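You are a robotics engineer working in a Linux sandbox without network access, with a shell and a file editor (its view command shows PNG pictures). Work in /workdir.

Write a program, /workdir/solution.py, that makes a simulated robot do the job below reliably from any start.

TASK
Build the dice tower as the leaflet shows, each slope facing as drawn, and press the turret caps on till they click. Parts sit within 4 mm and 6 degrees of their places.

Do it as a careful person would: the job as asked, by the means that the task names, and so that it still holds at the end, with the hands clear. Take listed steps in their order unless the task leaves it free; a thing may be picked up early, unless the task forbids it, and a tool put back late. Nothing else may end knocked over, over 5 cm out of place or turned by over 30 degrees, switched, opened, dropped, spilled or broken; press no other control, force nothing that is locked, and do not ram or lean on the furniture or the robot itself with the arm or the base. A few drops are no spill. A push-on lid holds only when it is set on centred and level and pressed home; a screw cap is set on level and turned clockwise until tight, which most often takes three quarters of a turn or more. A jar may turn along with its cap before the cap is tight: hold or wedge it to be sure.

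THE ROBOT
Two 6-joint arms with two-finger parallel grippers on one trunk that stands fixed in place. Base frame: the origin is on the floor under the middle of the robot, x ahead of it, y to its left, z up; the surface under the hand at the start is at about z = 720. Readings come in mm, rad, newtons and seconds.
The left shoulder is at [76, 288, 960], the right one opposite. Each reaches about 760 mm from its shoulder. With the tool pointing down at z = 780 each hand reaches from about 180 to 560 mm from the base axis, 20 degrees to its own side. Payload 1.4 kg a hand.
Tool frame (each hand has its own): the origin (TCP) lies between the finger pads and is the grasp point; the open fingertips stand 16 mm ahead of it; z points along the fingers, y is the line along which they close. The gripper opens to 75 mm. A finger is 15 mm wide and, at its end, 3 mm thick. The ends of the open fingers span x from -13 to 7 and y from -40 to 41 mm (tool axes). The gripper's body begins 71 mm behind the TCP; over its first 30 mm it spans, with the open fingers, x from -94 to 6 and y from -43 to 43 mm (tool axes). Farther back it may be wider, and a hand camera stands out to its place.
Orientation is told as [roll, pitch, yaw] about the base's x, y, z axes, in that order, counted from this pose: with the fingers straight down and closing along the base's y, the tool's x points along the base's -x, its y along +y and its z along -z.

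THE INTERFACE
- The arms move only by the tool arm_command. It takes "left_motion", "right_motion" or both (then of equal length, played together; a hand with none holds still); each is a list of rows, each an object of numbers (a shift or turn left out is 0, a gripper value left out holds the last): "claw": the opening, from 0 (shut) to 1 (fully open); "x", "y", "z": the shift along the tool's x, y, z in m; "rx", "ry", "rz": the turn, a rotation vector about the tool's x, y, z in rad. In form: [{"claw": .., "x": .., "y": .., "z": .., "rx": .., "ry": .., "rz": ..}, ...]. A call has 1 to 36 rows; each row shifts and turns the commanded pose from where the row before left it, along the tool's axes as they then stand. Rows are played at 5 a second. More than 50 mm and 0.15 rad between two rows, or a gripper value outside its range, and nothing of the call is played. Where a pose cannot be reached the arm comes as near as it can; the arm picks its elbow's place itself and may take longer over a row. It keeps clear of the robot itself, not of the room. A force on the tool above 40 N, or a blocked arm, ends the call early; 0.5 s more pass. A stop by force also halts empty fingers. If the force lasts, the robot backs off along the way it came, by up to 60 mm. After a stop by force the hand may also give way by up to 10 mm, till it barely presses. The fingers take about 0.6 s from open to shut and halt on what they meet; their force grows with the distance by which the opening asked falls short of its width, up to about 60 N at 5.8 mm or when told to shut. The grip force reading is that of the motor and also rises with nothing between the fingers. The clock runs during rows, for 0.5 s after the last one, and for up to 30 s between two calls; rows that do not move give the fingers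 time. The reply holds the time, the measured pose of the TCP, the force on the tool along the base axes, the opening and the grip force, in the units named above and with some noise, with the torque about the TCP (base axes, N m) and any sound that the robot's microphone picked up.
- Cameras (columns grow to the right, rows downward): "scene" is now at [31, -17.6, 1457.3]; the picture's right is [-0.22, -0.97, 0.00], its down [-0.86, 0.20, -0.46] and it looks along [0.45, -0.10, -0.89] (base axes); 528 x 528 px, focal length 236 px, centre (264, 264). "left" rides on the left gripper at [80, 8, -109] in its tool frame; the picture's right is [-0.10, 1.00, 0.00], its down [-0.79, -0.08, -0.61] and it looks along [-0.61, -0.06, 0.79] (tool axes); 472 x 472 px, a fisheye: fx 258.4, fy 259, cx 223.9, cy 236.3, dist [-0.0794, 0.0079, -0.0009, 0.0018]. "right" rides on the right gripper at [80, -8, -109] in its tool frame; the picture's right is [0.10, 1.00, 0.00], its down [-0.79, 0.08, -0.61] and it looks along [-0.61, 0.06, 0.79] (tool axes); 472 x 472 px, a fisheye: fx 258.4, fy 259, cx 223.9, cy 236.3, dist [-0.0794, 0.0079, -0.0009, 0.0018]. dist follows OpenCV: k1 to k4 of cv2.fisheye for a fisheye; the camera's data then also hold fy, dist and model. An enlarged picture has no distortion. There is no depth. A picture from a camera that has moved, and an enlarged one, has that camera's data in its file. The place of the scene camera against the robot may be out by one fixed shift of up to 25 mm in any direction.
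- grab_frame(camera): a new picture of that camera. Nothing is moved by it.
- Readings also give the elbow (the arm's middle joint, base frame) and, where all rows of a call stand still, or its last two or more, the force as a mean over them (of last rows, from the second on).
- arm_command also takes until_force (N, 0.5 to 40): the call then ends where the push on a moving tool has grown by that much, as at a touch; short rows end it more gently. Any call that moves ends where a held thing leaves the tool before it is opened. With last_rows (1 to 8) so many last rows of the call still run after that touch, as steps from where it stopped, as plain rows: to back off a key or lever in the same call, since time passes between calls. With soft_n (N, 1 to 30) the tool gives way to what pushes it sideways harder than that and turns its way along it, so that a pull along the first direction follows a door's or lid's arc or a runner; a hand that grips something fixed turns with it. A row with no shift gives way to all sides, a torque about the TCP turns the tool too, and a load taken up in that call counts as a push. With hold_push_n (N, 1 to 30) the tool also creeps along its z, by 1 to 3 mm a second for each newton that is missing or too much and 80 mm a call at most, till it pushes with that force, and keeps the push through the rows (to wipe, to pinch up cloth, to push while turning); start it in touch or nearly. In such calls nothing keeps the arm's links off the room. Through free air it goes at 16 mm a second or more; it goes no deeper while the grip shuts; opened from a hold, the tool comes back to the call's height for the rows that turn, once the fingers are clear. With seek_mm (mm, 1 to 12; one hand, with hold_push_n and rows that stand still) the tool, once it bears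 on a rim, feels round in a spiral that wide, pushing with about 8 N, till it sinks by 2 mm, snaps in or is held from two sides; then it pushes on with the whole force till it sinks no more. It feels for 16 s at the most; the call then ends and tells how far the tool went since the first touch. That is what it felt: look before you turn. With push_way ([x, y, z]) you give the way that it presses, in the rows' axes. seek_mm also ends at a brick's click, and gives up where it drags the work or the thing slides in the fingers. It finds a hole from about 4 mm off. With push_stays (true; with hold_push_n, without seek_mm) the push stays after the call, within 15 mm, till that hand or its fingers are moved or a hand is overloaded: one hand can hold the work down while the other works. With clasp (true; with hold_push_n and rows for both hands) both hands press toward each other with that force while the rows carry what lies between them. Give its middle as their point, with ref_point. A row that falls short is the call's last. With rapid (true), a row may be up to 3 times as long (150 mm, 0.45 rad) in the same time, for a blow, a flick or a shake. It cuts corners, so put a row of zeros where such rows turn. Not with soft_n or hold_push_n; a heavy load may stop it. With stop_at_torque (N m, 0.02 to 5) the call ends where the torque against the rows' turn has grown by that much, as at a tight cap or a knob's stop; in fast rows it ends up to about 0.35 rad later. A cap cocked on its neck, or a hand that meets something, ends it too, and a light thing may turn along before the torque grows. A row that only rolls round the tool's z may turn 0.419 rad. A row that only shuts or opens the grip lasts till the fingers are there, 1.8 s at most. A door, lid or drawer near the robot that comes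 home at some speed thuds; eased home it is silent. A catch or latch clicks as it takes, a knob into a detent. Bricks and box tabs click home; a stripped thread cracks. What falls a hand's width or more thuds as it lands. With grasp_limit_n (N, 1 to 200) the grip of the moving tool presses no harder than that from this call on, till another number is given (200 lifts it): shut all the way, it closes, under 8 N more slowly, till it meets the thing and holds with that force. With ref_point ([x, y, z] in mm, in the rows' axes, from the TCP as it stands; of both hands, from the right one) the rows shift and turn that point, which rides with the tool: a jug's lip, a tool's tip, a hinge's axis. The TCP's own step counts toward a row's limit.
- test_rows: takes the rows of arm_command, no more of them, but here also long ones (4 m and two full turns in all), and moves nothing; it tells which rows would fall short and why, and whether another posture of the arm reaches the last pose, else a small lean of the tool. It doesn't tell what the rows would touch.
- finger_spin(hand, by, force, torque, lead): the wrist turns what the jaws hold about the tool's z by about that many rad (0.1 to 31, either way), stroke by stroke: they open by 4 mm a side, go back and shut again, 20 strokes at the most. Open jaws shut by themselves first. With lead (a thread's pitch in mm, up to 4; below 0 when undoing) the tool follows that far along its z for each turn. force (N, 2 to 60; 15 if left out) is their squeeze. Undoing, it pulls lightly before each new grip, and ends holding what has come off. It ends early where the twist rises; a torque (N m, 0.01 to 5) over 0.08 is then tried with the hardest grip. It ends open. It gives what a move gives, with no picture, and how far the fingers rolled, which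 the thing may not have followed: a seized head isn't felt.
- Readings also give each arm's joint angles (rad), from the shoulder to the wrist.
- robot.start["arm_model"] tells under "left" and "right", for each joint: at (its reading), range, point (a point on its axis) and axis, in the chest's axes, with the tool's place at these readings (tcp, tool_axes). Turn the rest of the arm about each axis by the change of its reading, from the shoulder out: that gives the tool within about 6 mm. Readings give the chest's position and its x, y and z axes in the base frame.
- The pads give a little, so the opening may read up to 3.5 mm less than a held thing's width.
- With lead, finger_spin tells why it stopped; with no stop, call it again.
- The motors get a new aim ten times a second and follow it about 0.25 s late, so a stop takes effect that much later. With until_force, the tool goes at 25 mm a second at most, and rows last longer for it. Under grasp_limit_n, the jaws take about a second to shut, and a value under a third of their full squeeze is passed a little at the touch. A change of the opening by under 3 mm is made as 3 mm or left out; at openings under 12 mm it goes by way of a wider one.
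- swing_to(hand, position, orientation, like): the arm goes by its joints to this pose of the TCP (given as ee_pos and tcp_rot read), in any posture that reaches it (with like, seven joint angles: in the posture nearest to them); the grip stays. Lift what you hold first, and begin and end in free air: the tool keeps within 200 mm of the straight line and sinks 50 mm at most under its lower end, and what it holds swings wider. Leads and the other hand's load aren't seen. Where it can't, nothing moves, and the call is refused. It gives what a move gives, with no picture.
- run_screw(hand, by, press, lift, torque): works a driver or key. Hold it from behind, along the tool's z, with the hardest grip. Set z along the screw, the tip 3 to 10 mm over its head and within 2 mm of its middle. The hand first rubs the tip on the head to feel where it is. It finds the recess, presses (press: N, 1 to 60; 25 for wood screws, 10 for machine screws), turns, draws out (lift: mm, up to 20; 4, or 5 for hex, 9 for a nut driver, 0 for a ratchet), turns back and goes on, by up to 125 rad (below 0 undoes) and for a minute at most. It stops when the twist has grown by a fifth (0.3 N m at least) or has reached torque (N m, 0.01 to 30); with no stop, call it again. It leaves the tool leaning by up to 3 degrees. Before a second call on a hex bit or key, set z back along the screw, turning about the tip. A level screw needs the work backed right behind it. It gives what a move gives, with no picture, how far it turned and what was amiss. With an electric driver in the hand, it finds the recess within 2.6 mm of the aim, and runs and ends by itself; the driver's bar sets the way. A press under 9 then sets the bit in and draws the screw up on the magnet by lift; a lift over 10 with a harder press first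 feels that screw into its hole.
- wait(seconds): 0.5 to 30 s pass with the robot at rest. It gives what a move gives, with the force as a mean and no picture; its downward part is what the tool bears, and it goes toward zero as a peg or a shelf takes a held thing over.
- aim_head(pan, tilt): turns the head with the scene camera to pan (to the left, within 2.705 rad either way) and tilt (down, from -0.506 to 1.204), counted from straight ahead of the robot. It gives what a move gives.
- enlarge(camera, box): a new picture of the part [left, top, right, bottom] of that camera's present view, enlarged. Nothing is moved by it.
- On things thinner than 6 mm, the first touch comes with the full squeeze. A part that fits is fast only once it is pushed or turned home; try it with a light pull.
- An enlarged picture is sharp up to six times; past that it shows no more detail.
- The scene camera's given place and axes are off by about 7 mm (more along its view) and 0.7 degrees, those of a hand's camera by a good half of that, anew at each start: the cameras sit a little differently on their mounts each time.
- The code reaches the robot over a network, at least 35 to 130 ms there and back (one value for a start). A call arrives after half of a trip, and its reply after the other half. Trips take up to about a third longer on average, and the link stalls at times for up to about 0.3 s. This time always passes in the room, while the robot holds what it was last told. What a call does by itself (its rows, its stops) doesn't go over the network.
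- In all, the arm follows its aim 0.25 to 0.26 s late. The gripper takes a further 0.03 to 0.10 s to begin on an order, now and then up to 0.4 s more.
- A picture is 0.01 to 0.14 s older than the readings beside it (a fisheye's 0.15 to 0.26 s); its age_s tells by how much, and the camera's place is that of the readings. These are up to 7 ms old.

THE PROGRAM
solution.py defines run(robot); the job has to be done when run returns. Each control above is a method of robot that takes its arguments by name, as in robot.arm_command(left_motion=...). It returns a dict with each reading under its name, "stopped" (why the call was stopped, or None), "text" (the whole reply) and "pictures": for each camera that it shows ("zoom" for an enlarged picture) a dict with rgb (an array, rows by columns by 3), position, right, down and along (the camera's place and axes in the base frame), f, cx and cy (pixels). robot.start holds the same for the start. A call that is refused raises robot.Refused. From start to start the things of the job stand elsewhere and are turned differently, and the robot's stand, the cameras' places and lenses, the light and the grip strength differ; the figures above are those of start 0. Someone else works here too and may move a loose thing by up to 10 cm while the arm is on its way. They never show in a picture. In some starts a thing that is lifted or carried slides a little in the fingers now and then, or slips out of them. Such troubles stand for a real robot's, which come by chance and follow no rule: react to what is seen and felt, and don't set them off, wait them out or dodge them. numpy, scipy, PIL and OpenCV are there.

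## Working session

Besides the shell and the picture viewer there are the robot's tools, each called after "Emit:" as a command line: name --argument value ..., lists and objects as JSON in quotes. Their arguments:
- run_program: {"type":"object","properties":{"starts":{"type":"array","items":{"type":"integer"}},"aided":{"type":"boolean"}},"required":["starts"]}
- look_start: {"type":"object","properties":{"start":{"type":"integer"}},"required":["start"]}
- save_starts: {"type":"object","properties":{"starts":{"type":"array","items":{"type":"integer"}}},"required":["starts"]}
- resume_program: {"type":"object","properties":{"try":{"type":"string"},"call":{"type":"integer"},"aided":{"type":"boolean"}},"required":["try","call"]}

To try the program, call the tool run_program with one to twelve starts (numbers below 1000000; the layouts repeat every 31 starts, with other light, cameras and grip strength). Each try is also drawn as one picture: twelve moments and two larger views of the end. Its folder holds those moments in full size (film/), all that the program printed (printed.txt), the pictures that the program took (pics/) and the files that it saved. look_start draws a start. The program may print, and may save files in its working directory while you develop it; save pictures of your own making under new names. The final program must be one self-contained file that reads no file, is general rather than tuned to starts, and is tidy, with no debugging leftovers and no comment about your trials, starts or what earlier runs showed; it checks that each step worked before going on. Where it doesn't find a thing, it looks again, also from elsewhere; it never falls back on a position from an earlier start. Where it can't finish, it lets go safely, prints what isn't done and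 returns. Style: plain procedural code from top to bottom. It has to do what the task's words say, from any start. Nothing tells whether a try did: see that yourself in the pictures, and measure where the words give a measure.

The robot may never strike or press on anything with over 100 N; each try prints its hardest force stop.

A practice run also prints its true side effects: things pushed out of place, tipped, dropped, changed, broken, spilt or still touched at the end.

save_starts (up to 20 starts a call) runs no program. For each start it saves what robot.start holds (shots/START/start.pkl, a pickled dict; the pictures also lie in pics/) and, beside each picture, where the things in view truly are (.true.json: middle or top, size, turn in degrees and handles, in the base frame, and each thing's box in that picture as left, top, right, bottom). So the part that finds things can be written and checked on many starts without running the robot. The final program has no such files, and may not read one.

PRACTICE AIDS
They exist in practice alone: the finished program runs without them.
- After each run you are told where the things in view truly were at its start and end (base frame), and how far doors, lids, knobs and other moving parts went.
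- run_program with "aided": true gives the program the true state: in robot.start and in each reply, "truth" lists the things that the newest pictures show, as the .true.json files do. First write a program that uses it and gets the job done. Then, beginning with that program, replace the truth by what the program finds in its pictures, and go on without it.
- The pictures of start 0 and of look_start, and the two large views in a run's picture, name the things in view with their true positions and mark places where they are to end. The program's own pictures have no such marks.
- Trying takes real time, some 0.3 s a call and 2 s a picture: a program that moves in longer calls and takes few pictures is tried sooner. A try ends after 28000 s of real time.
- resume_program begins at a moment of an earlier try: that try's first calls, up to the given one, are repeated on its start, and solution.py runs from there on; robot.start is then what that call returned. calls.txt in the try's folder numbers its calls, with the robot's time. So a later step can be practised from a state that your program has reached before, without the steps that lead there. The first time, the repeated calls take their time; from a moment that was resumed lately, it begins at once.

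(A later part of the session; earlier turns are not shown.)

```bash
cd /workdir && cat src/9_job.py
```

```text
# ---------------------------------------------------------------- taking and setting down

def even_weights(upright=1.0, span=25.0):
    """How much an error counts along and about the room's axes."""
    return np.diag([1, 1, upright, 25, 25, span])


def grip_doubts(part, mm, degrees):
    """The doubts of a part's pose along and about the tool's axes. Held by its faces, it lies flat between the pads."""
    return ((mm, 0.5, mm), (0.5, degrees, 0.5)) if part.kind in (*PLATES, "post") and holder_of(part) else (mm, degrees)


def squared(kind, grip):
    """A grip on a plate or post, with its faces turned flat to the pads and midway between them."""
    if kind not in (*PLATES, "post"):
        return grip
    across, pad = np.abs(grip[1, :3]).argmax(), shift(0, 0, PAD)
    axis = np.cross(grip[:3, across], (0, np.sign(grip[1, across]), 0))
    grip = pad @ from_step(np.r_[0, 0, 0, unit(axis) * np.arcsin(length(axis))]) @ inverse(pad) @ grip
    return shift(0, -moved(grip, KINDS[kind].model.middle)[1]) @ grip


def allow_for_sliding(views, part):
    """Most edges of an upright part fit at any height, so this tries whether its ends fit better higher up or lower down."""
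    fits = [refine(views, part.kind, lifted(part.pose, height), (0.4, 0.4, 2), 0.3, screens_besides(part))
            for height in (0, 5, -5, -10, -15)]
    set_pose(part, max(fits, key=lambda item: item[1] + 0.02 * (item is fits[0]))[0])


def find_in_fingers(arm):
    """Sees how the held part lies, which may have slid or swung between the pads; tells whether it shows."""
    part, pad, fits = arm.held, shift(0, 0, PAD), []
    corners, screens = KINDS[part.kind].model.corners, screens_besides(part)
    for swings, doubts in (((0, 0, -0.2, 0.2, -0.4, 0.4), (2, 6, 4, 4, 4, 4)), (np.arange(-1.6, 1.7, 0.2), [5] * 17)):
        poses = hand_pose(arm) @ pad @ turn(Y, np.array(swings)) @ inverse(pad) @ squared(part.kind, arm.grip)
        view = hand_view(arm, moved(poses if fits else poses[:1], corners).reshape(-1, 3), 20)
        for pose, doubt in zip(poses, doubts):
            pose, edges, colours = refine([view], part.kind, pose, *grip_doubts(part, doubt, 1.25 * doubt), screens, hand_pose(arm))
            fits.append((pose, edges * (0.75 + 0.25 * colours)))
            if fits[-1][1] > 0.7 and len(fits) <= 6:
                break
        pose, quality = max(fits, key=lambda item: item[1] + 0.05 * (item is fits[0]))
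        if quality > 0.55:
            break
    if quality > 0.45:
        set_pose(part, pose)
        arm.grip = inverse(hand_pose(arm)) @ pose
    return quality > 0.45


def check_grip(arm):
    part, before = arm.held, arm.grip
    if not find_in_fingers(arm):
        raise Trouble(f"the {part.kind} does not show in the fingers")
    if not near(part.kind, before, arm.grip, 7, 7):
        raise Replan


def sight_for_taking(arm, part, planned, doubts, needed=True):
    if not look_at_part(arm, part, *doubts) and needed:
        raise Trouble(f"the {part.kind} is not where it was")
    if not near(part.kind, planned, part.pose, 16, 16):
        raise Replan


def seize(arm, part, held_at, width):
    """Shuts the fingers on a part and lifts it free."""
    set_fingers(arm, 0)
    if not (EMPTY if part.kind in PLATES else width - 4) < arm.gap < width + 3:
        raise Trouble(f"the fingers have missed the {part.kind}")
    arm.held, arm.grip, part.home = part, squared(part.kind, inverse(held_at)), part.pose
    rise, part.rise, part.racked = part.rise, KINDS[part.kind].rise, False
    glide(arm, lifted(hand_pose(arm), rise), 10, free=False)
    check_grip(arm)


def take(arm, part, width, tool):
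    """Takes a part with the tool at the given pose. The hand pauses where the room gets narrow."""
    planned, held_at = part.pose, inverse(part.pose) @ tool
    narrow, wide = openings(width)
    others = [thing for thing in obstacles(arm) if thing is not part]
    room = [room_at(arm, part.kind, held_at, tool, part.rise, gap, others) for gap in (narrow, wide)]
    set_fingers(arm, wide if room[1] > min(4, room[0] - 0.5) else narrow)
    travel_to(arm, drawn(tool, part.rise))
    sight_for_taking(arm, part, planned, ((4, 4, 3), 1 if part.racked else 3, 0.035))
    line_up(arm, drawn(part.pose @ held_at, part.rise), (0, 0, PAD), even_weights(0.3 + abs(tool[2, 1])), 2.5)
    heights = np.arange(0, part.rise, 3)
    joints = joints_for(arm, np.array([drawn(part.pose @ held_at, height) for height in heights]))
    tight = heights[clearance(arm, joints, arm.gap, obstacles(arm), floor=False) < 6.5]
    for height, pace in [(tight.max() + 3, 14), (0, 6)] if len(tight) else [(0, 10)]:
        glide(arm, drawn(part.pose @ held_at, height or 1.5), pace, free=height > 0)
        sight_for_taking(arm, part, planned, (1.5, 0.7 if part.racked else 1.5), height > 0)
        weights = even_weights(max(0.4 if height else 0.8, abs(tool[2, 1])))
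        if line_up(arm, drawn(part.pose @ held_at, height), (0, 0, PAD), weights, 1.1) > 5:
            raise Trouble(f"something keeps the hand from the {part.kind}")
    seize(arm, part, held_at, width)


def let_go(arm, rise):
    """Takes all strain off the arm, opens the fingers and draws them up."""
    arm.held = None
    follow(arm, [joints_now(arm)], free=False)
    set_fingers(arm, openings(arm.gap + 1.5)[0])
    glide(arm, lifted(hand_pose(arm), rise), free=False)


def same_turn(kind, pose, like):
    """The pose of a part, turned in the way that looks the same and comes nearest to another pose."""
    turned = pose @ spins(KINDS[kind].folds)
    return untwisted(kind, turned[np.einsum("nij,ij->n", turned[:, :3, :3], like[:3, :3]).argmax()], like)


def lower_onto(arm, pose, rise):
    """Sets the held part down at a pose from right above it, and lets go."""
    goal = same_turn(arm.held.kind, pose, arm.held.pose) @ inverse(arm.grip)
    glide(arm, lifted(goal, 9))
    line_up(arm, lifted(goal, 7), arm.grip[:3, 3], np.diag([0.4, 0.4, 0.4, 70, 70, 30]), 1.1)
    glide(arm, lifted(goal, -5), 4, free=False)
    let_go(arm, rise)


def set_down(arm, place, tools):
    """Sets the held part down. One that could topple stays between the fingers, which slide along it to the next grasp."""
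    part = arm.held
    travel_to(arm, lifted(tools[0], place.rise))
    check_grip(arm)
    lower_onto(arm, place.pose, 0 if place.keeper else place.rise)
    if place.keeper:
        glide(arm, tools[1], 8, free=False)
        seize(arm, part, inverse(part.pose) @ hand_pose(arm), 4)
    elif not look_at_part(arm, part, (3, 3, 2), 3):
        raise Trouble(f"the {part.kind} does not stand as it was set down")
    part.sure = True


def put_back(arm):
    """Sets the held part down where it was taken from or, failing that, on free ground as low as the arm can."""
    part, shape, dice, poses = arm.held, KINDS[arm.held.kind].model, world.dice, []
    for place in free_places(part, 200):
        tool = turn(Z, dice.uniform(-np.pi, np.pi)) @ turn(Y, dice.uniform(-0.8, 0.8)) @ DOWN
        pose, spot = tool @ arm.grip, moved(place.pose, shape.middle)
        lowest = min(moved(pose, shape.corners)[:, 2].min(), (HAND_OUTLINE @ tool[2]).min() - 5)
        poses.append(shift(*(spot - moved(pose, shape.middle))[:2], ground(spot) - lowest) @ pose)
    for pose in [part.home, *sorted(poses, key=lambda pose: moved(pose, shape.balance)[2])]:
        joints = joints_for(arm, np.array([lifted(pose, height) for height in (5, 30, part.rise)]) @ inverse(arm.grip))
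        if leeway(arm, joints).min() > 0 and clearance(arm, joints, arm.gap, obstacles(arm), part, False).min() > -3:
            travel(arm, joints[-1])
            lower_onto(arm, pose, part.rise)
            part.sure = part.kind == "base"
            return
    raise Trouble(f"no place to set the {part.kind} down")


# ---------------------------------------------------------------- building a part in

def post_watch(arm, step):
    """Brings the other hand to where its camera sees best how the held part meets its seat."""
    part, edges = arm.held, KINDS[step.kind].model.edges
    seat = same_turn(part.kind, the_base().pose @ step.seat, part.pose)
    hovering, lower = lifted(seat, step.entries[-1] + 4), edges[edges[:, 2] < 30]
    tools = np.array([hovering, seat]) @ inverse(arm.grip)
    marks = moved(hovering, lower[::len(lower) // 30 + 1])
    marks = np.vstack([marks, marks[::2] * (1, 1, 0) + (hovering[2, 3] - 3) * UP])
    postures = [joints for joints in joints_for(arm, tools) if leeway(arm, joints) > -0.1]
    watch(other(arm), part, marks, moved(tools[0], arm.mount[:3, 3]), postures)


def look_at_work(arm, part, point):
    """Fits a part and the tower together, in the pictures of all three cameras.

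    Gives the views and how well the part fits.
    """
    base, parts, radius = the_base(), built_in(), max(KINDS[part.kind].model.radius + 15, 80)
    views = [hand_view(arm, point, radius), hand_view(other(arm), point, radius, 2.5, 0.5), head_view(point, 130, 2.5, 0.3)]
    stand = hinge(base.pose, point, 2.0, 0.5)
    tower = [body(KINDS["base"].model, stand)] + [
        body(KINDS[thing.kind].model, stand + hinge(thing.seat, thing.seat[:3, 3], 0.3, 0.4)) for thing in parts]
    work = body(KINDS[part.kind].model, hinge(part.pose, middle_of(part), *grip_doubts(part, 2.0, 2.0), hand_pose(arm)))
    screens = screens_besides(base, part, *parts)
    for view, loose in zip(views, (stand[0], views[1].chain[0], views[2].chain[0])):
        search([view], tower, loose, screens + [work], 2000)
    search(views, [work], work.chain[0], screens + tower)
    fit(views, tower + [work], screens, (4, 3, 2, 2))
    if np.average([item.agree for item in tower], weights=[item.count + 1 for item in tower]) < 0.45:
        raise Trouble("the tower is not where it was")
    for thing, fitted in zip(parts, tower[1:]):
        thing.seat = chained(fitted.chain[2:])
        if fitted.count > 200 and fitted.agree < 0.25:
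            thing.step, thing.sure = None, False
            raise Trouble(f"the {thing.kind} has left its place")
    set_pose(base, chained(stand))
    part.pose = untwisted(part.kind, chained(work.chain), part.pose)
    for view in views:
        view.chain = [link(chained(view.chain))]
    return views, work.agree


def entry_pose(step, part, height):
    """The pose for a part at a height over its seat, allowing for how the posts that guide it lean."""
    nominal = np.array([(x, y, 167.0) for x, y in step.guides])
    lean = np.eye(4)
    if len(nominal):
        tops = np.array([moved(post.seat, (0, 0, 159)) for post in all_of("post")])
        tops = tops[length(tops - nominal[:, None]).argmin(1)]
        a, b = ((points - points.mean(0)) @ (1, 1j, 0) for points in (nominal, tops))
        lean = shift(*tops.mean(0)[:2]) @ turn(Z, np.angle(np.vdot(a, b) + 1)) @ shift(*-nominal.mean(0)[:2])
    return same_turn(part.kind, the_base().pose @ lean @ lifted(step.seat, height), part.pose)


def height_over(step, part, points=((0, 0, 0),)):
    """How far the highest of some points of a part, by default the middle of its foot, is over its seat."""
    return moved(inverse(the_base().pose) @ part.pose, points)[:, 2].max() - step.seat[2, 3]


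def hover_at(arm, step, entry, within):
    """Lines the held part up just over an entry, such that turning the shoulder alone leads it in.

    Tells how fast that lowers it.
    """
    part = arm.held
    for attempt in range(6):
        views, quality = look_at_work(arm, part, entry_pose(step, part, entry)[:3, 3])
        if quality < 0.45:
            raise Trouble(f"the {part.kind} is not in the fingers as it was")
        if attempt == 0:
            allow_for_sliding(views, part)
        arm.grip = inverse(hand_pose(arm)) @ part.pose
        pose = entry_pose(step, part, entry + step.tip * step.weights[5]) @ turn(Y, step.tip)
        joints, foot = joints_for(arm, pose @ inverse(arm.grip)), arm.grip[:3, 3]
        if leeway(arm, joints) < -0.01:
            raise Trouble(f"the {arm.name} arm cannot hold the {part.kind} over its place")
        sink = jacobian(arm, joints, foot)[:3, 1]
        goal, slant = tool_pose(arm, joints + SHOULDER * 3.5 / sink[2]), np.eye(6)
        slant[:2, 2] = -sink[:2] / sink[2]
        weights = step.weights[:, None] * np.kron(np.eye(2), pose[:3, :3].T) @ slant
        if length(error_from(arm, goal, foot, weights)) < within * (1.2 + 0.15 * attempt):
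            break
        far = length(moved(goal, foot) - part.pose[:3, 3]) > 12
        if far:
            glide(arm, lifted(goal, 2), 10)
        if line_up(arm, goal, foot, weights, max(within, 1.3 * far)) > 6:
            raise Trouble(f"something keeps the {part.kind} from its place")
    return sink[2]


def push_on(arm, force, point):
    """Pushes with a force from where the tool is."""
    follow(arm, [joints_now(arm)], beyond=strain(arm, joints_now(arm), np.array(force, float), point), free=False)


def jiggle(arm, step, down, aside, tip=0.0):
    """Bears down on the held part while pushing it in circles round its place and twisting it to and fro."""
    part, angles = arm.held, np.arange(1, 17) * np.pi / 8
    pose = entry_pose(step, part, height_over(step, part)) @ turn(Y, tip)
    joints = joints_near(arm, pose @ inverse(arm.grip), joints_now(arm))
    across = np.c_[np.cos(2 * angles), np.sin(2 * angles)] * step.weights[:2] @ pose[:2, :2].T
    wrenches = np.r_[aside * np.c_[across, np.zeros((16, 3)), 72 * np.sin(angles)], np.zeros((1, 6))] - down * np.eye(6)[2]
    loose = joints - arm.offsets + np.where(SHOULDER, arm.trail[1], arm.trail.mean(0)) + load_strain(arm, joints)
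    send(arm, loose + wrenches @ jacobian(arm, joints, arm.grip[:3, 3]) / STIFFNESS)


def enter(arm, step, entry, within):
    """Lines the held part up, dips it into an entry and feels for the opening if need be. Tells if it is in."""
    part, corners = arm.held, KINDS[step.kind].model.corners
    sink = hover_at(arm, step, entry, within)
    depth = height_over(step, part) - entry + 5.5
    follow(arm, joints_now(arm) - np.outer(eased(3), SHOULDER) * depth / sink, free=False)
    for aside in (1.2, 1.7, 2.2, 2.7, None):
        if length((inverse(entry_pose(step, part, 0)) @ part.pose)[:2, 3] * step.weights[:2]) > 5:
            break
        if height_over(step, part, corners[corners[:, 2] == 0]) < entry - 2:
            return True
        if aside:
            jiggle(arm, step, 2.0, aside, step.tip)
    return False


def lower_to(arm, step, height):
    """Slides the held part down to a height over its seat, and eases it on where it sticks. Tells if it got there."""
    part, stalls = arm.held, 0
    while height_over(step, part) > height + (3 if height else 2 + 1.2 * stalls):
        if stalls == 4:
            return False
        before = height_over(step, part)
        next_height = max(before - 30, height - (3 if height == 0 else 0))
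        glide(arm, entry_pose(step, part, next_height) @ inverse(arm.grip), 7, free=False)
        if before - height_over(step, part) < max(0.3 * (before - next_height), 1):
            stalls += 1
            jiggle(arm, step, 1 + 2 * stalls, 1.4 + 0.5 * stalls)
    return True


def press_cap(arm, step, clicks):
    """Presses harder and harder till there is a further click."""
    for force in (6, 11, 16, 21, 26, 31):
        if world.clicks == clicks:
            push_on(arm, (0, 0, -force), arm.grip[:3, 3])
    return world.clicks > clicks or height_over(step, arm.held) < 1.5


def slide_in(arm, step):
    """Leads the held part through its entries and down to its seat. Tells if it got there."""
    clicks, last = world.clicks, 4 if step.kind == "cap" else 0
    for entry, then in zip(step.entries, [height + 8 for height in step.entries[1:]] + [last]):
        if not (enter(arm, step, entry, step.within if then == last else 1.3) and lower_to(arm, step, then)):
            return False
    if step.kind == "cap":
        return press_cap(arm, step, clicks)
    push_on(arm, (0, 0, -6), arm.grip[:3, 3])
    return True


def note_if_seated(part, step):
    """Notes a part as built in if it lies in its place; tells whether it does."""
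    seat = inverse(the_base().pose) @ part.pose
    if near(part.kind, step.seat, seat, 3, 4.5):
        part.step, part.seat = step, seat
    return part.step is step


def check_seat(arm, part, step):
    """Looks whether a part that has been let go sits in its place, if need be again from elsewhere."""
    seat = same_turn(part.kind, step.seat, inverse(the_base().pose) @ part.pose)
    for again in (False, True):
        if again:
            watch(arm, part, marks_on(part), (hand_pose(other(arm)) @ other(arm).mount)[:3, 3], [joints_now(other(arm))])
        views, quality = look_at_work(arm, part, middle_of(part))
        seated = body(KINDS[part.kind].model, hinge(the_base().pose @ seat, middle_of(part), 0.4, 0.4))
        fit(views, [seated], screens_besides(part), (3, 2, 2))
        if seated.agree > quality - 0.02:
            part.pose, quality = chained(seated.chain), seated.agree
        if quality > 0.55 and note_if_seated(part, step):
            return
    raise Trouble(f"the {part.kind} does not sit right")


def build_in(arm, place, tool):
    part, step = arm.held, place.step
    travel_to(arm, shift(*place.aside, place.rise) @ tool)
    check_grip(arm)
    post_watch(arm, step)
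    for _ in range(4):
        if slide_in(arm, step):
            break
        glide(arm, lifted(hand_pose(arm), step.entries[0] + 14 - height_over(step, part)), 8, free=False)
    else:
        raise Trouble(f"the {part.kind} does not go into its place")
    part.rise = place.rise
    let_go(arm, min(place.rise, 153 - step.seat[2, 3] if step.kind in ("ramp", "chute") else 70) + 10)
    check_seat(arm, part, step)


# ---------------------------------------------------------------- the job

def hop(parts, goals):
    """Moves the first of the parts that can be taken one hop toward one of the goals; tells whether it is there."""
    for part in parts:
        holder = holder_of(part)
        if not holder and not part.sure:
            look_closely(part)
            raise Replan
        if not holder and not part.racked:
            set_pose(part, settled(part.kind, part.pose, 5))
        plan = plan_for(part, goals)
        if plan:
            break
        if holder:
            put_back(holder)
            raise Replan
    else:
        raise Trouble(f"no way to take the {parts[0].kind}")
    try:
        park(other(plan.arm))
        if not holder:
            take(plan.arm, part, plan.width, plan.tools[0])
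        if plan.place and plan.place.step:
            build_in(plan.arm, plan.place, plan.tools[1])
        elif plan.place:
            set_down(plan.arm, plan.place, plan.tools[1:])
    except Trouble:
        part.failures.append((world.arms.index(plan.arm), plan.tools[0]))
        part.sure = part.racked or part.kind == "base"
        raise
    return plan.place in goals


def back_off(arm):
    """After trouble: strikes off a part that has fallen, opens the fingers unless they hold one, and rises clear."""
    if arm.held and arm.gap < EMPTY:
        part, arm.held = arm.held, None
        if part.kind == "base":
            set_pose(part, shift(*part.pose[:2, 3], TABLE) @ turn(Z, heading(part.pose)))
        else:
            world.things.remove(part)
    if arm.held:
        find_in_fingers(arm)
    elif EMPTY < arm.gap < OPEN - 10:
        set_fingers(arm, openings(arm.gap)[0])
    for _ in range(8):
        higher = lifted(hand_pose(arm), 25)
        room = clearance(arm, joints_now(arm)[None], arm.gap, obstacles(arm), arm.held)[0]
        if room > 18 or leeway(arm, joints_for(arm, higher)) < 0:
            break
        glide(arm, higher, free=False)


def building_site():
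    """The best place for the base where both arms reach every seat, and the parts that are in its way."""
    sites = np.array([shift(x, y) @ turn(Z, yaw) for x, y, yaw in product(
        (340, 360, 380, 400, 420), range(-170, 20, 20), (-0.35, -0.22, -0.08))])
    found = []
    for pose in set_on_table("base", sites):
        there = [new_thing("base", pose)]
        in_the_way = [part for part in loose_parts()
                      if distances(moved(part.pose, KINDS[part.kind].model.corners), there, 99).min() < 45]
        work = sum(10 if part.racked else 1 for part in in_the_way) + 0.7 * (not near("base", the_base().pose, pose, 20, 7))
        farthest = min(length((pose @ STEPS[-1].seat - arm.root)[:2, 3]) for arm in world.arms)
        awkward = length((pose[:2, 3] - (375, -75)) / 70) + abs(heading(pose) + 0.25) * 3 + max(farthest - 520, 0) / 40
        found.append((work + awkward, pose, in_the_way))
    if not found:
        raise Trouble("there is no level place to build on")
    return min(found, key=lambda item: item[0])[1:]


def ready_base():
    """Tells whether the base stands free on the building site; if not, makes one hop toward that."""
    base, held = the_base(), next((arm.held for arm in world.arms if arm.held), None)
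    world.site, in_the_way = building_site()
    if near("base", base.pose, world.site, 20, 7) and (held.kind == STEPS[0].kind if held else not in_the_way):
        return True
    part = held or (in_the_way + [base])[0]
    if part is base:
        hop([base], [place_at(world.site, KINDS["base"].rise)])
    else:
        places = free_places(part, 300)
        for place in places:
            place.cost += max(min(length(place.pose[:2, 3] - arm.root[:2, 3]) for arm in world.arms) - 380, 0) / 20
        hop([part], sorted(places, key=lambda place: place.cost)[:40])
    return False


def do_step():
    """One hop toward having the first open step done; tells whether it is."""
    if not built_in() and not ready_base():
        return False
    step = open_steps()[0]
    for arm in world.arms:
        if arm.held and arm.held.kind != step.kind:
            put_back(arm)
    parts = [part for part in all_of(step.kind) if not part.step]
    if not parts:
        hunt(step.kind)
        return False
    if any(part.sure and not holder_of(part) and note_if_seated(part, step) for part in parts):
        return True
    seat = seat_place(step, the_base().pose)
    parts.sort(key=lambda part: (len(part.failures) // 2, length(middle_of(part) - seat.pose[:3, 3])))
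    begun = [part for part in parts if holder_of(part)] + [part for part in parts if near(step.kind, seat.pose, part.pose, 40, 30)]
    return hop(begun[:1] or parts, [seat])


def persist():
    """Works at the next step till it is done, and takes stock anew after each trouble."""
    troubles, upset = 0, False
    for _ in range(36):
        try:
            if upset:
                for arm in world.arms:
                    back_off(arm)
                survey()
                upset = False
            if do_step():
                return
        except Replan:
            continue
        except (Trouble, ValueError) as trouble:
            troubles, upset = troubles + 1, True
            if troubles > 8:
                raise Trouble(trouble)
            print(f"Trying again: {trouble}.")
    raise Trouble("no progress")


def withdraw(arm):
    """Sets down what the hand still holds, and takes it clear of the tower."""
    try:
        if open_steps():
            back_off(arm)
        if arm.held:
            put_back(arm)
        park(arm)
    except Trouble as trouble:
        print(f"The {arm.name} hand is not clear: {trouble}.")


def set_up(robot):
    world.robot, world.lenses, world.dice = robot, robot.start["pictures"], np.random.default_rng(0)
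    world.arms = [new_arm("left", 1), new_arm("right", -1)]
    world.things = [new_thing(kind, shift(0, 0, TABLE)) for kind in ("mast", "trunk")]
    world.mirages, world.boards, world.clicks = [], [], 0
    world.grasps = {kind: grasps_of(kind) for kind in HOLDS}
    note(robot.start)
    for arm in world.arms:
        arm.mount = inverse(hand_pose(arm)) @ camera_pose(world.lenses[arm.name])
    for arm in world.arms:
        aim_afresh(arm)


def run(robot):
    set_up(robot)
    try:
        get_bearings()
        for _ in range(2 * len(STEPS)):
            if open_steps():
                persist()
    except Trouble as trouble:
        print(f"Stopped: {trouble}.")
    for arm in world.arms:
        withdraw(arm)
    if open_steps():
        print(f"Not built in: {', '.join(step.kind for step in open_steps())}.")
    else:
        print("The tower is built.")
```

```bash
cd /workdir && cat src/0_head.py src/1_parts.py
```

```text
"""Builds the dice tower of the leaflet.

Every part is found by fitting its edge model to the pictures. The base is set down where both
arms reach it well. Each part is then taken, lined up over its place under the eyes of both hand
cameras, lowered and checked. Lengths are in mm, angles in rad, and poses are 4 x 4 matrices.
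"""
from itertools import product

import cv2
import numpy as np
from scipy.optimize import least_squares
from scipy.spatial import ConvexHull
from scipy.spatial.transform import Rotation

TABLE = 720.0
BOARD = 8.0
X, Y, Z = 0, 1, 2
UP = np.array([0.0, 0.0, 1.0])
SIGNS = (-1, 1)


class Record:
    """A plain set of named values."""

    def __init__(self, **values):
        self.__dict__.update(values)


class Trouble(Exception):
    """A step did not work as it should."""


class Replan(Exception):
    """A part lies otherwise than the plan assumed."""


world = Record()


# ---------------------------------------------------------------- poses

def shift(x=0.0, y=0.0, z=0.0):
    T = np.eye(4)
    T[:3, 3] = x, y, z
    return T


def turn(axis, angle):
    """A turn about one axis; an array of angles gives an array of poses."""
    T = np.tile(np.eye(4), np.shape(angle) + (1, 1))
    i, j = (axis + 1) % 3, (axis + 2) % 3
    T[..., i, i] = T[..., j, j] = np.cos(angle)
    T[..., j, i] = np.sin(angle)
    T[..., i, j] = -np.sin(angle)
    return T


def inverse(T):
    out = T.copy()
    out[..., :3, :3] = np.swapaxes(T[..., :3, :3], -1, -2)
    out[..., :3, 3] = -np.einsum("...ij,...j->...i", out[..., :3, :3], T[..., :3, 3])
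    return out


def moved(T, points):
    points = np.asarray(points, float)
    if points.ndim == 1:
        return T[..., :3, :3] @ points + T[..., :3, 3]
    return points @ np.swapaxes(T[..., :3, :3], -1, -2) + T[..., None, :3, 3]


def lifted(pose, height):
    return shift(0, 0, height) @ pose


def from_step(step):
    """The pose of six numbers: a shift and a rotation vector."""
    T = shift(*step[:3])
    T[:3, :3] = Rotation.from_rotvec(step[3:]).as_matrix()
    return T


def to_step(T):
    return np.r_[T[:3, 3], Rotation.from_matrix(T[:3, :3]).as_rotvec()]


def length(v):
    return np.linalg.norm(v, axis=-1)


def unit(v):
    return v / (length(v)[..., None] + 1e-12)


def heading(T):
    return np.arctan2(T[1, 0], T[0, 0])


def spins(count, axis=Z):
    return turn(axis, np.arange(count) * 2 * np.pi / count)


# ---------------------------------------------------------------- models of the parts

def solid(points, paint=None):
    """A convex piece: its planes, its edges with the normals on both sides, and spots on its faces."""
    points = np.array(points, float)
    hull = ConvexHull(points)
    normals = hull.equations[:, :3]
    lines = [(points[corners[k - 1]], points[corners[k - 2]], normals[i], normals[j])
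             for i, (corners, beside) in enumerate(zip(hull.simplices, hull.neighbors))
             for k, j in enumerate(beside) if j > i and normals[i] @ normals[j] < 0.9999]
    planes = hull.equations[np.unique(hull.equations.round(4) + 0.0, axis=0, return_index=True)[1]]
    corners = points[hull.simplices]
    areas = length(np.cross(corners[:, 1] - corners[:, 0], corners[:, 2] - corners[:, 0]))
    dice = np.random.default_rng(0)
    faces = dice.choice(len(areas), min(int(hull.area / 16) + 1, 12000), p=areas / areas.sum())
    spots = np.einsum("ni,nij->nj", dice.dirichlet((1, 1, 1), len(faces)), corners[faces])
    return Record(planes=planes, points=points, lines=lines, spots=spots, normals=normals[faces], paint=paint,
                  volume=hull.volume)


def block(xs, ys, zs, paint=None):
    return solid(list(product(xs, ys, zs)), paint)


def prism(profile, ys, paint):
    return solid([(x, y, z) for x, z in profile for y in ys], paint)


def rod(x, y, profile, paint=None):
    return solid([(x + r * np.cos(a), y + r * np.sin(a), z)
                  for r, z in profile for a in np.arange(24) * np.pi / 12], paint)


def outline(points, side=1):
    """The rim of a hole or patch in a level face that looks up (side 1) or down (-1)."""
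    points = np.array(points, float)
    return Record(planes=None, lines=[(a, b, side * UP, side * UP) for a, b in zip(points, np.roll(points, -1, 0))])


def square(x, y, z, half, side=1):
    return outline([(x + a * half, y + b * half, z) for a, b in ((-1, -1), (1, -1), (1, 1), (-1, 1))], side)


def circle(x, y, z, radius, side=1):
    return outline([(x + radius * np.cos(a), y + radius * np.sin(a), z) for a in np.arange(16) * np.pi / 8], side)


def inside(solids, points):
    hit = np.zeros(len(points), bool)
    for piece in solids:
        hit |= (points @ piece.planes[:, :3].T + piece.planes[:, 3]).max(1) < 0
    return hit


def model(pieces, spacing=2.0):
    """Joins pieces: points along the edges that show, spots on the outer faces, and boxes to keep clear of."""
    solids = [piece for piece in pieces if piece.planes is not None]
    rows = []
    for piece in pieces:
        for a, b, left, right in piece.lines:
            count = max(1, round(length(b - a) / spacing))
            rows += [np.r_[a + (b - a) * (k + 0.5) / count, unit(b - a), left, right] for k in range(count)]
    edges, along, left, right = np.split(np.array(rows), 4, axis=1)
    bend = (left * right).sum(1)
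    filled = sum(inside(solids, edges + 0.1 * (i * left + j * right)) for i, j in ((1, 1), (1, -1), (-1, 1)))
    keep = (bend > 0.9999) | (filled % 2 == 0) | (bend > 0.3) & ~inside(solids, edges + 0.1 * (left + right))
    spots = np.vstack([piece.spots for piece in solids])
    normals = np.vstack([piece.normals for piece in solids])
    paints = np.concatenate([[piece.paint] * len(piece.spots) for piece in solids])
    outer = np.random.default_rng(0).permutation(np.flatnonzero(~inside(solids, spots + 0.1 * normals)))
    corners, volumes = np.vstack([piece.points for piece in solids]), [piece.volume for piece in solids]
    return Record(solids=solids, edges=edges[keep], along=along[keep], left=left[keep], right=right[keep],
                  smooth=((bend > 0.8) & (bend < 0.9999))[keep],
                  spots=spots[outer], normals=normals[outer], paints=paints[outer],
                  corners=corners, middle=(corners.min(0) + corners.max(0)) / 2,
                  radius=length(np.ptp(corners, axis=0)) / 2, volume=sum(volumes),
                  balance=np.average([piece.points.mean(0) for piece in solids], 0, volumes),
                  boxes=np.array([(piece.points.min(0), piece.points.max(0)) for piece in solids]))


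def base_pieces():
    pieces = [block((-62, 62), (-62, 62), (3, 23), "brown"), block((62, 170), (-52, 52), (3, 9), "felt"),
              block((170, 186), (-52, 52), (3, 8), "brown"), block((-50, 174), (-50, 50), (0, 3), "brown")]
    pieces[-1].lines = []
    for s in SIGNS:
        pieces += [block((62, 170.5), (s * 52, s * 62), (3, 30), "brown"),
                   block((170.5, 177.5), (s * 57, s * 62), (3, 30), "brown"),
                   block((177.5, 186), (s * 52, s * 62), (3, 30), "brown"),
                   rod(0, s * 23.5, [(3, 23), (3, 143), (1.5, 145)], "dowel"),
                   square(45, s * 45, 23, 9.3), square(-45, s * 45, 23, 9.3)]
    return pieces


def slope_model(paint, profile):
    pieces = [prism(profile, (-18, 18), "pale")]
    for s in SIGNS:
        pieces += [block((-33, 33), (s * 18, s * 29), (0, 44), paint),
                   circle(0, s * 23.5, 44, 3.65), circle(0, s * 23.5, 0, 3.65, -1)]
    return model(pieces)


def post_model():
    pieces = [block((-9, 9), (-9, 9), (0, 14), "wood"), block((-4.5, 4.5), (-4.5, 4.5), (14, 150), "wood"),
              rod(0, 0, [(4, 150), (4, 168.5), (2.3, 171)], "wood")]
    for a, b in product(SIGNS, SIGNS):
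        pieces.append(solid([(a * x, b * y, z) for z, *sides in ((14, 2.55, 9), (147, 2.55, 9), (150, 3.55, 8.3))
                             for x in sides for y in sides], "wood"))
    return model(pieces)


def plate_model(paint, half, thick, height, cut=(3, 6), notch=(0, 0), printed=()):
    """An upright plate with cut corners, and perhaps a notch in its lower edge or lines printed at some heights."""
    side = [(half - cut[0], 0), (half, cut[1]), (half, height - cut[1]), (half - cut[0], height)]
    ys = (-thick / 2, thick / 2)
    if not notch[0]:
        lines = [np.array([(-16, y, z), (16, y, z), (0, np.sign(y), 0), (0, np.sign(y), 0)]) for y in ys for z in printed]
        return model([prism([(s * x, z) for s in SIGNS for x, z in side], ys, paint), Record(planes=None, lines=lines)])
    legs = [prism([(s * x, z) for x, z in side + [(notch[0], height), (notch[0], 0)]], ys, paint) for s in SIGNS]
    return model(legs + [block((-notch[0], notch[0]), ys, (notch[1], height), paint)])


def crown_model():
    pieces = [square(a * 45, b * 45, z, 4.8, side) for a, b in product(SIGNS, SIGNS) for z, side in ((10, 1), (0, -1))]
    for s in SIGNS:
        pieces += [block((-58, 58), (s * 30, s * 58), (0, 10), "grey"), block((s * 30, s * 58), (-30, 30), (0, 10), "grey"),
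                   block((-16, 16), (s * 46, s * 58), (10, 26), "grey"), block((s * 46, s * 58), (-16, 16), (10, 26), "grey")]
    return model(pieces)


CAP_PROFILE = [(11, 0), (11, 13), (1.4, 30.3), (0.9, 30.6)]


def cap_model():
    return model([rod(0, 0, CAP_PROFILE, "blue"), circle(0, 0, 0, 4.1, -1)], 1.5)


def rack_model(stock):
    pieces = [block((-40, 240), (-120, 120), (0, BOARD), "board"), block((-20, 20), (-102.5, 102.5), (BOARD, 22), "board")]
    for s in SIGNS:
        pieces += [block((150, 210), (y + s * 2.7, y + s * 8.7), (BOARD, 20), "board") for y in SLOTS]
        pieces += [block((65 + s * 3.7, 65 + s * 9.7), (5, 80), (BOARD, 17), "board")]
    return model(pieces + [solid(moved(pose, piece.points), piece.paint)
                           for kind, pose in stock for piece in KINDS[kind].model.solids], 5.0)


def finger_model(side):
    """In the tool's frame, with the fingers shut. Only the edges of its tapered end are looked for."""
    sections = [(16, -5.3, 0, 2.8), (4, -16.6, 0, 5), (-8, -27.4, 0.7, 7), (-22, -39.8, 1.5, 12.1),
                (-38, -55.3, 2.7, 19.4), (-52, -72, 3.5, 26), (-71, -94, 3.5, 24)]
    rings = [[(x, side * y, z) for x in (back, 5.6) for y in (inner, outer)] for z, back, inner, outer in sections]
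    pieces = [solid(a + b) for a, b in zip(rings, rings[1:])]
    for piece in pieces[4:]:
        piece.lines = []
    return model(pieces)


def hand_model():
    return model([block((-94, 6), (-45, 45), (-101, -71)), block((-78, -10), (-34, 34), (-200, -101)),
                  block((-10, 82), (-16, 16), (-150, -125)), block((82, 108), (-24, 24), (-142, -111))], 50)


def kind_of(shape, paint=None, folds=1, rests=(), lookalikes=(), rise=55, berth=0):
    """folds: how many turns about its z look the same; rests: how it may lie other than upright; lookalikes: turns
    about its middle that leave its outline much the same; rise: how far the hand has to go up to be clear of it;
    berth: the further room that an arm has to leave around it."""
    about = shift(*shape.middle)
    return Record(model=shape, paint=paint, folds=folds, rests=[np.eye(4), *rests], rise=rise, berth=berth,
                  lookalikes=[about @ flip @ inverse(about) for flip in lookalikes])


UPRIGHT, OVER, BACKWARD, FLAT, PRONE = np.eye(4), turn(X, np.pi), turn(Z, np.pi), turn(X, np.pi / 2), turn(Y, np.pi / 2)
SIDEWAYS = [FLAT, inverse(FLAT), PRONE, inverse(PRONE)]
TUMBLED, FLIPS = [OVER, *SIDEWAYS], [BACKWARD, OVER, BACKWARD @ OVER]
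KINDS = dict(
    base=kind_of(model(base_pieces(), 3.0), "brown"),
    ramp=kind_of(slope_model("green", [(-33, 0), (-33, 36), (33, 1), (33, 0)]), "green", 1, TUMBLED, FLIPS),
    chute=kind_of(slope_model("orange", [(-33, 43.5), (8, 20), (5.5, 15.7), (-33, 37.8)]), "orange", 1, TUMBLED, FLIPS),
    post=kind_of(post_model(), "wood", 4, [PRONE], [OVER], 85),
    wall=kind_of(plate_model("brick", 40, 4, 133, printed=(6, 17)), "brick", 2, [FLAT]),
    window=kind_of(plate_model("glass", 40, 4, 133), "glass", 2, [FLAT]),
    gate=kind_of(plate_model("red", 40, 4, 133, notch=(24, 36)), "red", 2, [FLAT], [OVER]),
    crown=kind_of(crown_model(), "grey", 4, [OVER]),
    cap=kind_of(cap_model(), "blue", 12, [PRONE, turn(Y, 2.08)]),
    fence=kind_of(plate_model("yellow", 56.5, 6, 34, (2.5, 3)), "yellow", 2, [FLAT]))

PANELS = ("wall", "window", "gate")
PLATES = (*PANELS, "fence")
SLOTS = (82.5, 27.5, -27.5, -82.5)
STOCK = ([("post", shift(0, y, BOARD)) for y in SLOTS] + [("wall", shift(180, y, BOARD)) for y in SLOTS]
         + [("fence", shift(65, 42.5, BOARD) @ turn(Z, np.pi / 2))])
KINDS.update(rack=kind_of(rack_model([]), "board"), full_rack=kind_of(rack_model(STOCK), "board"),
             leaflet=kind_of(model([block((19 * k, 170), (-215, 215), (33 * k, 33 * k + 33)) for k in range(8)], 50)),
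             mast=kind_of(model([block((-60, 70), (-50, 50), (0, 800))], 50), berth=25),
             trunk=kind_of(model([block((-100, 165), (-520, 520), (65, 160))], 100), berth=10),
             clutter=kind_of(model([block((180, 900), (-700, 700), (0, 160))], 200)),
             hand=kind_of(hand_model(), berth=25),
             finger_a=kind_of(finger_model(-1), berth=25), finger_b=kind_of(finger_model(1), berth=25),
             wrist=kind_of(model([block((-126, 11), (-44, 44), (-86, 44))], 50), berth=20),
             limb=kind_of(model([block((-45, 45), (-45, 45), (-30, 280))], 50), berth=25))


def step_of(kind, seat, entries, span, within, guides=(), aside=(0, 0), lean=1.0, weights=(1, 1, 0.25, 25, 25), tip=0.0):
    """seat: the part's pose on the base; entries: the heights over it at which it meets what guides it; span: half
    the width of that fit; within: how exactly it has to meet; guides: the corners whose posts it fits on or between;
    weights: how much an error counts along the part's axes and about its level ones; tip: the slant at which it
    enters, one end first."""
    return Record(kind=kind, seat=seat, entries=entries, within=within, guides=guides, aside=aside, lean=lean, tip=tip,
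                  weights=np.array([*weights, max(span, 4)]))


# The leaflet's steps. The base's x runs from the tower to the tray, and an unturned slope falls along it.
CORNERS = ((45, 45), (-45, 45), (45, -45), (-45, -45))
CROSSWISE = turn(Z, np.pi / 2)
STEPS = [step_of("ramp", shift(0, 0, 23), [122], 24, 0.7),
         step_of("chute", shift(0, 0, 67) @ BACKWARD, [78], 24, 0.7),
         step_of("chute", shift(0, 0, 111), [34], 24, 0.7),
         *[step_of("post", shift(x, y, 8), [15], 12, 0.35, aside=(x / 2, y / 2)) for x, y in CORNERS],
         step_of("wall", shift(0, 45, 23), [156, 135], 40, 0.6, CORNERS[:2]),
         step_of("wall", shift(-45, 0, 23) @ CROSSWISE, [156, 135], 40, 0.6, CORNERS[1::2]),
         step_of("window", shift(0, -45, 23), [156, 135], 40, 0.6, CORNERS[2:]),
         step_of("gate", shift(45, 0, 23) @ CROSSWISE, [156, 135], 40, 0.6, CORNERS[::2]),
         step_of("crown", shift(0, 0, 158), [21], 55, 0.75, CORNERS),
         *[step_of("cap", shift(x, y, 168), [11], 0, 0.55, [(x, y)], lean=0.42) for x, y in CORNERS],
         step_of("fence", shift(174, 0, 8) @ CROSSWISE, [22], 55, 0.5, weights=(0.3, 1, 0.2, 10, 12), tip=0.025)]
```

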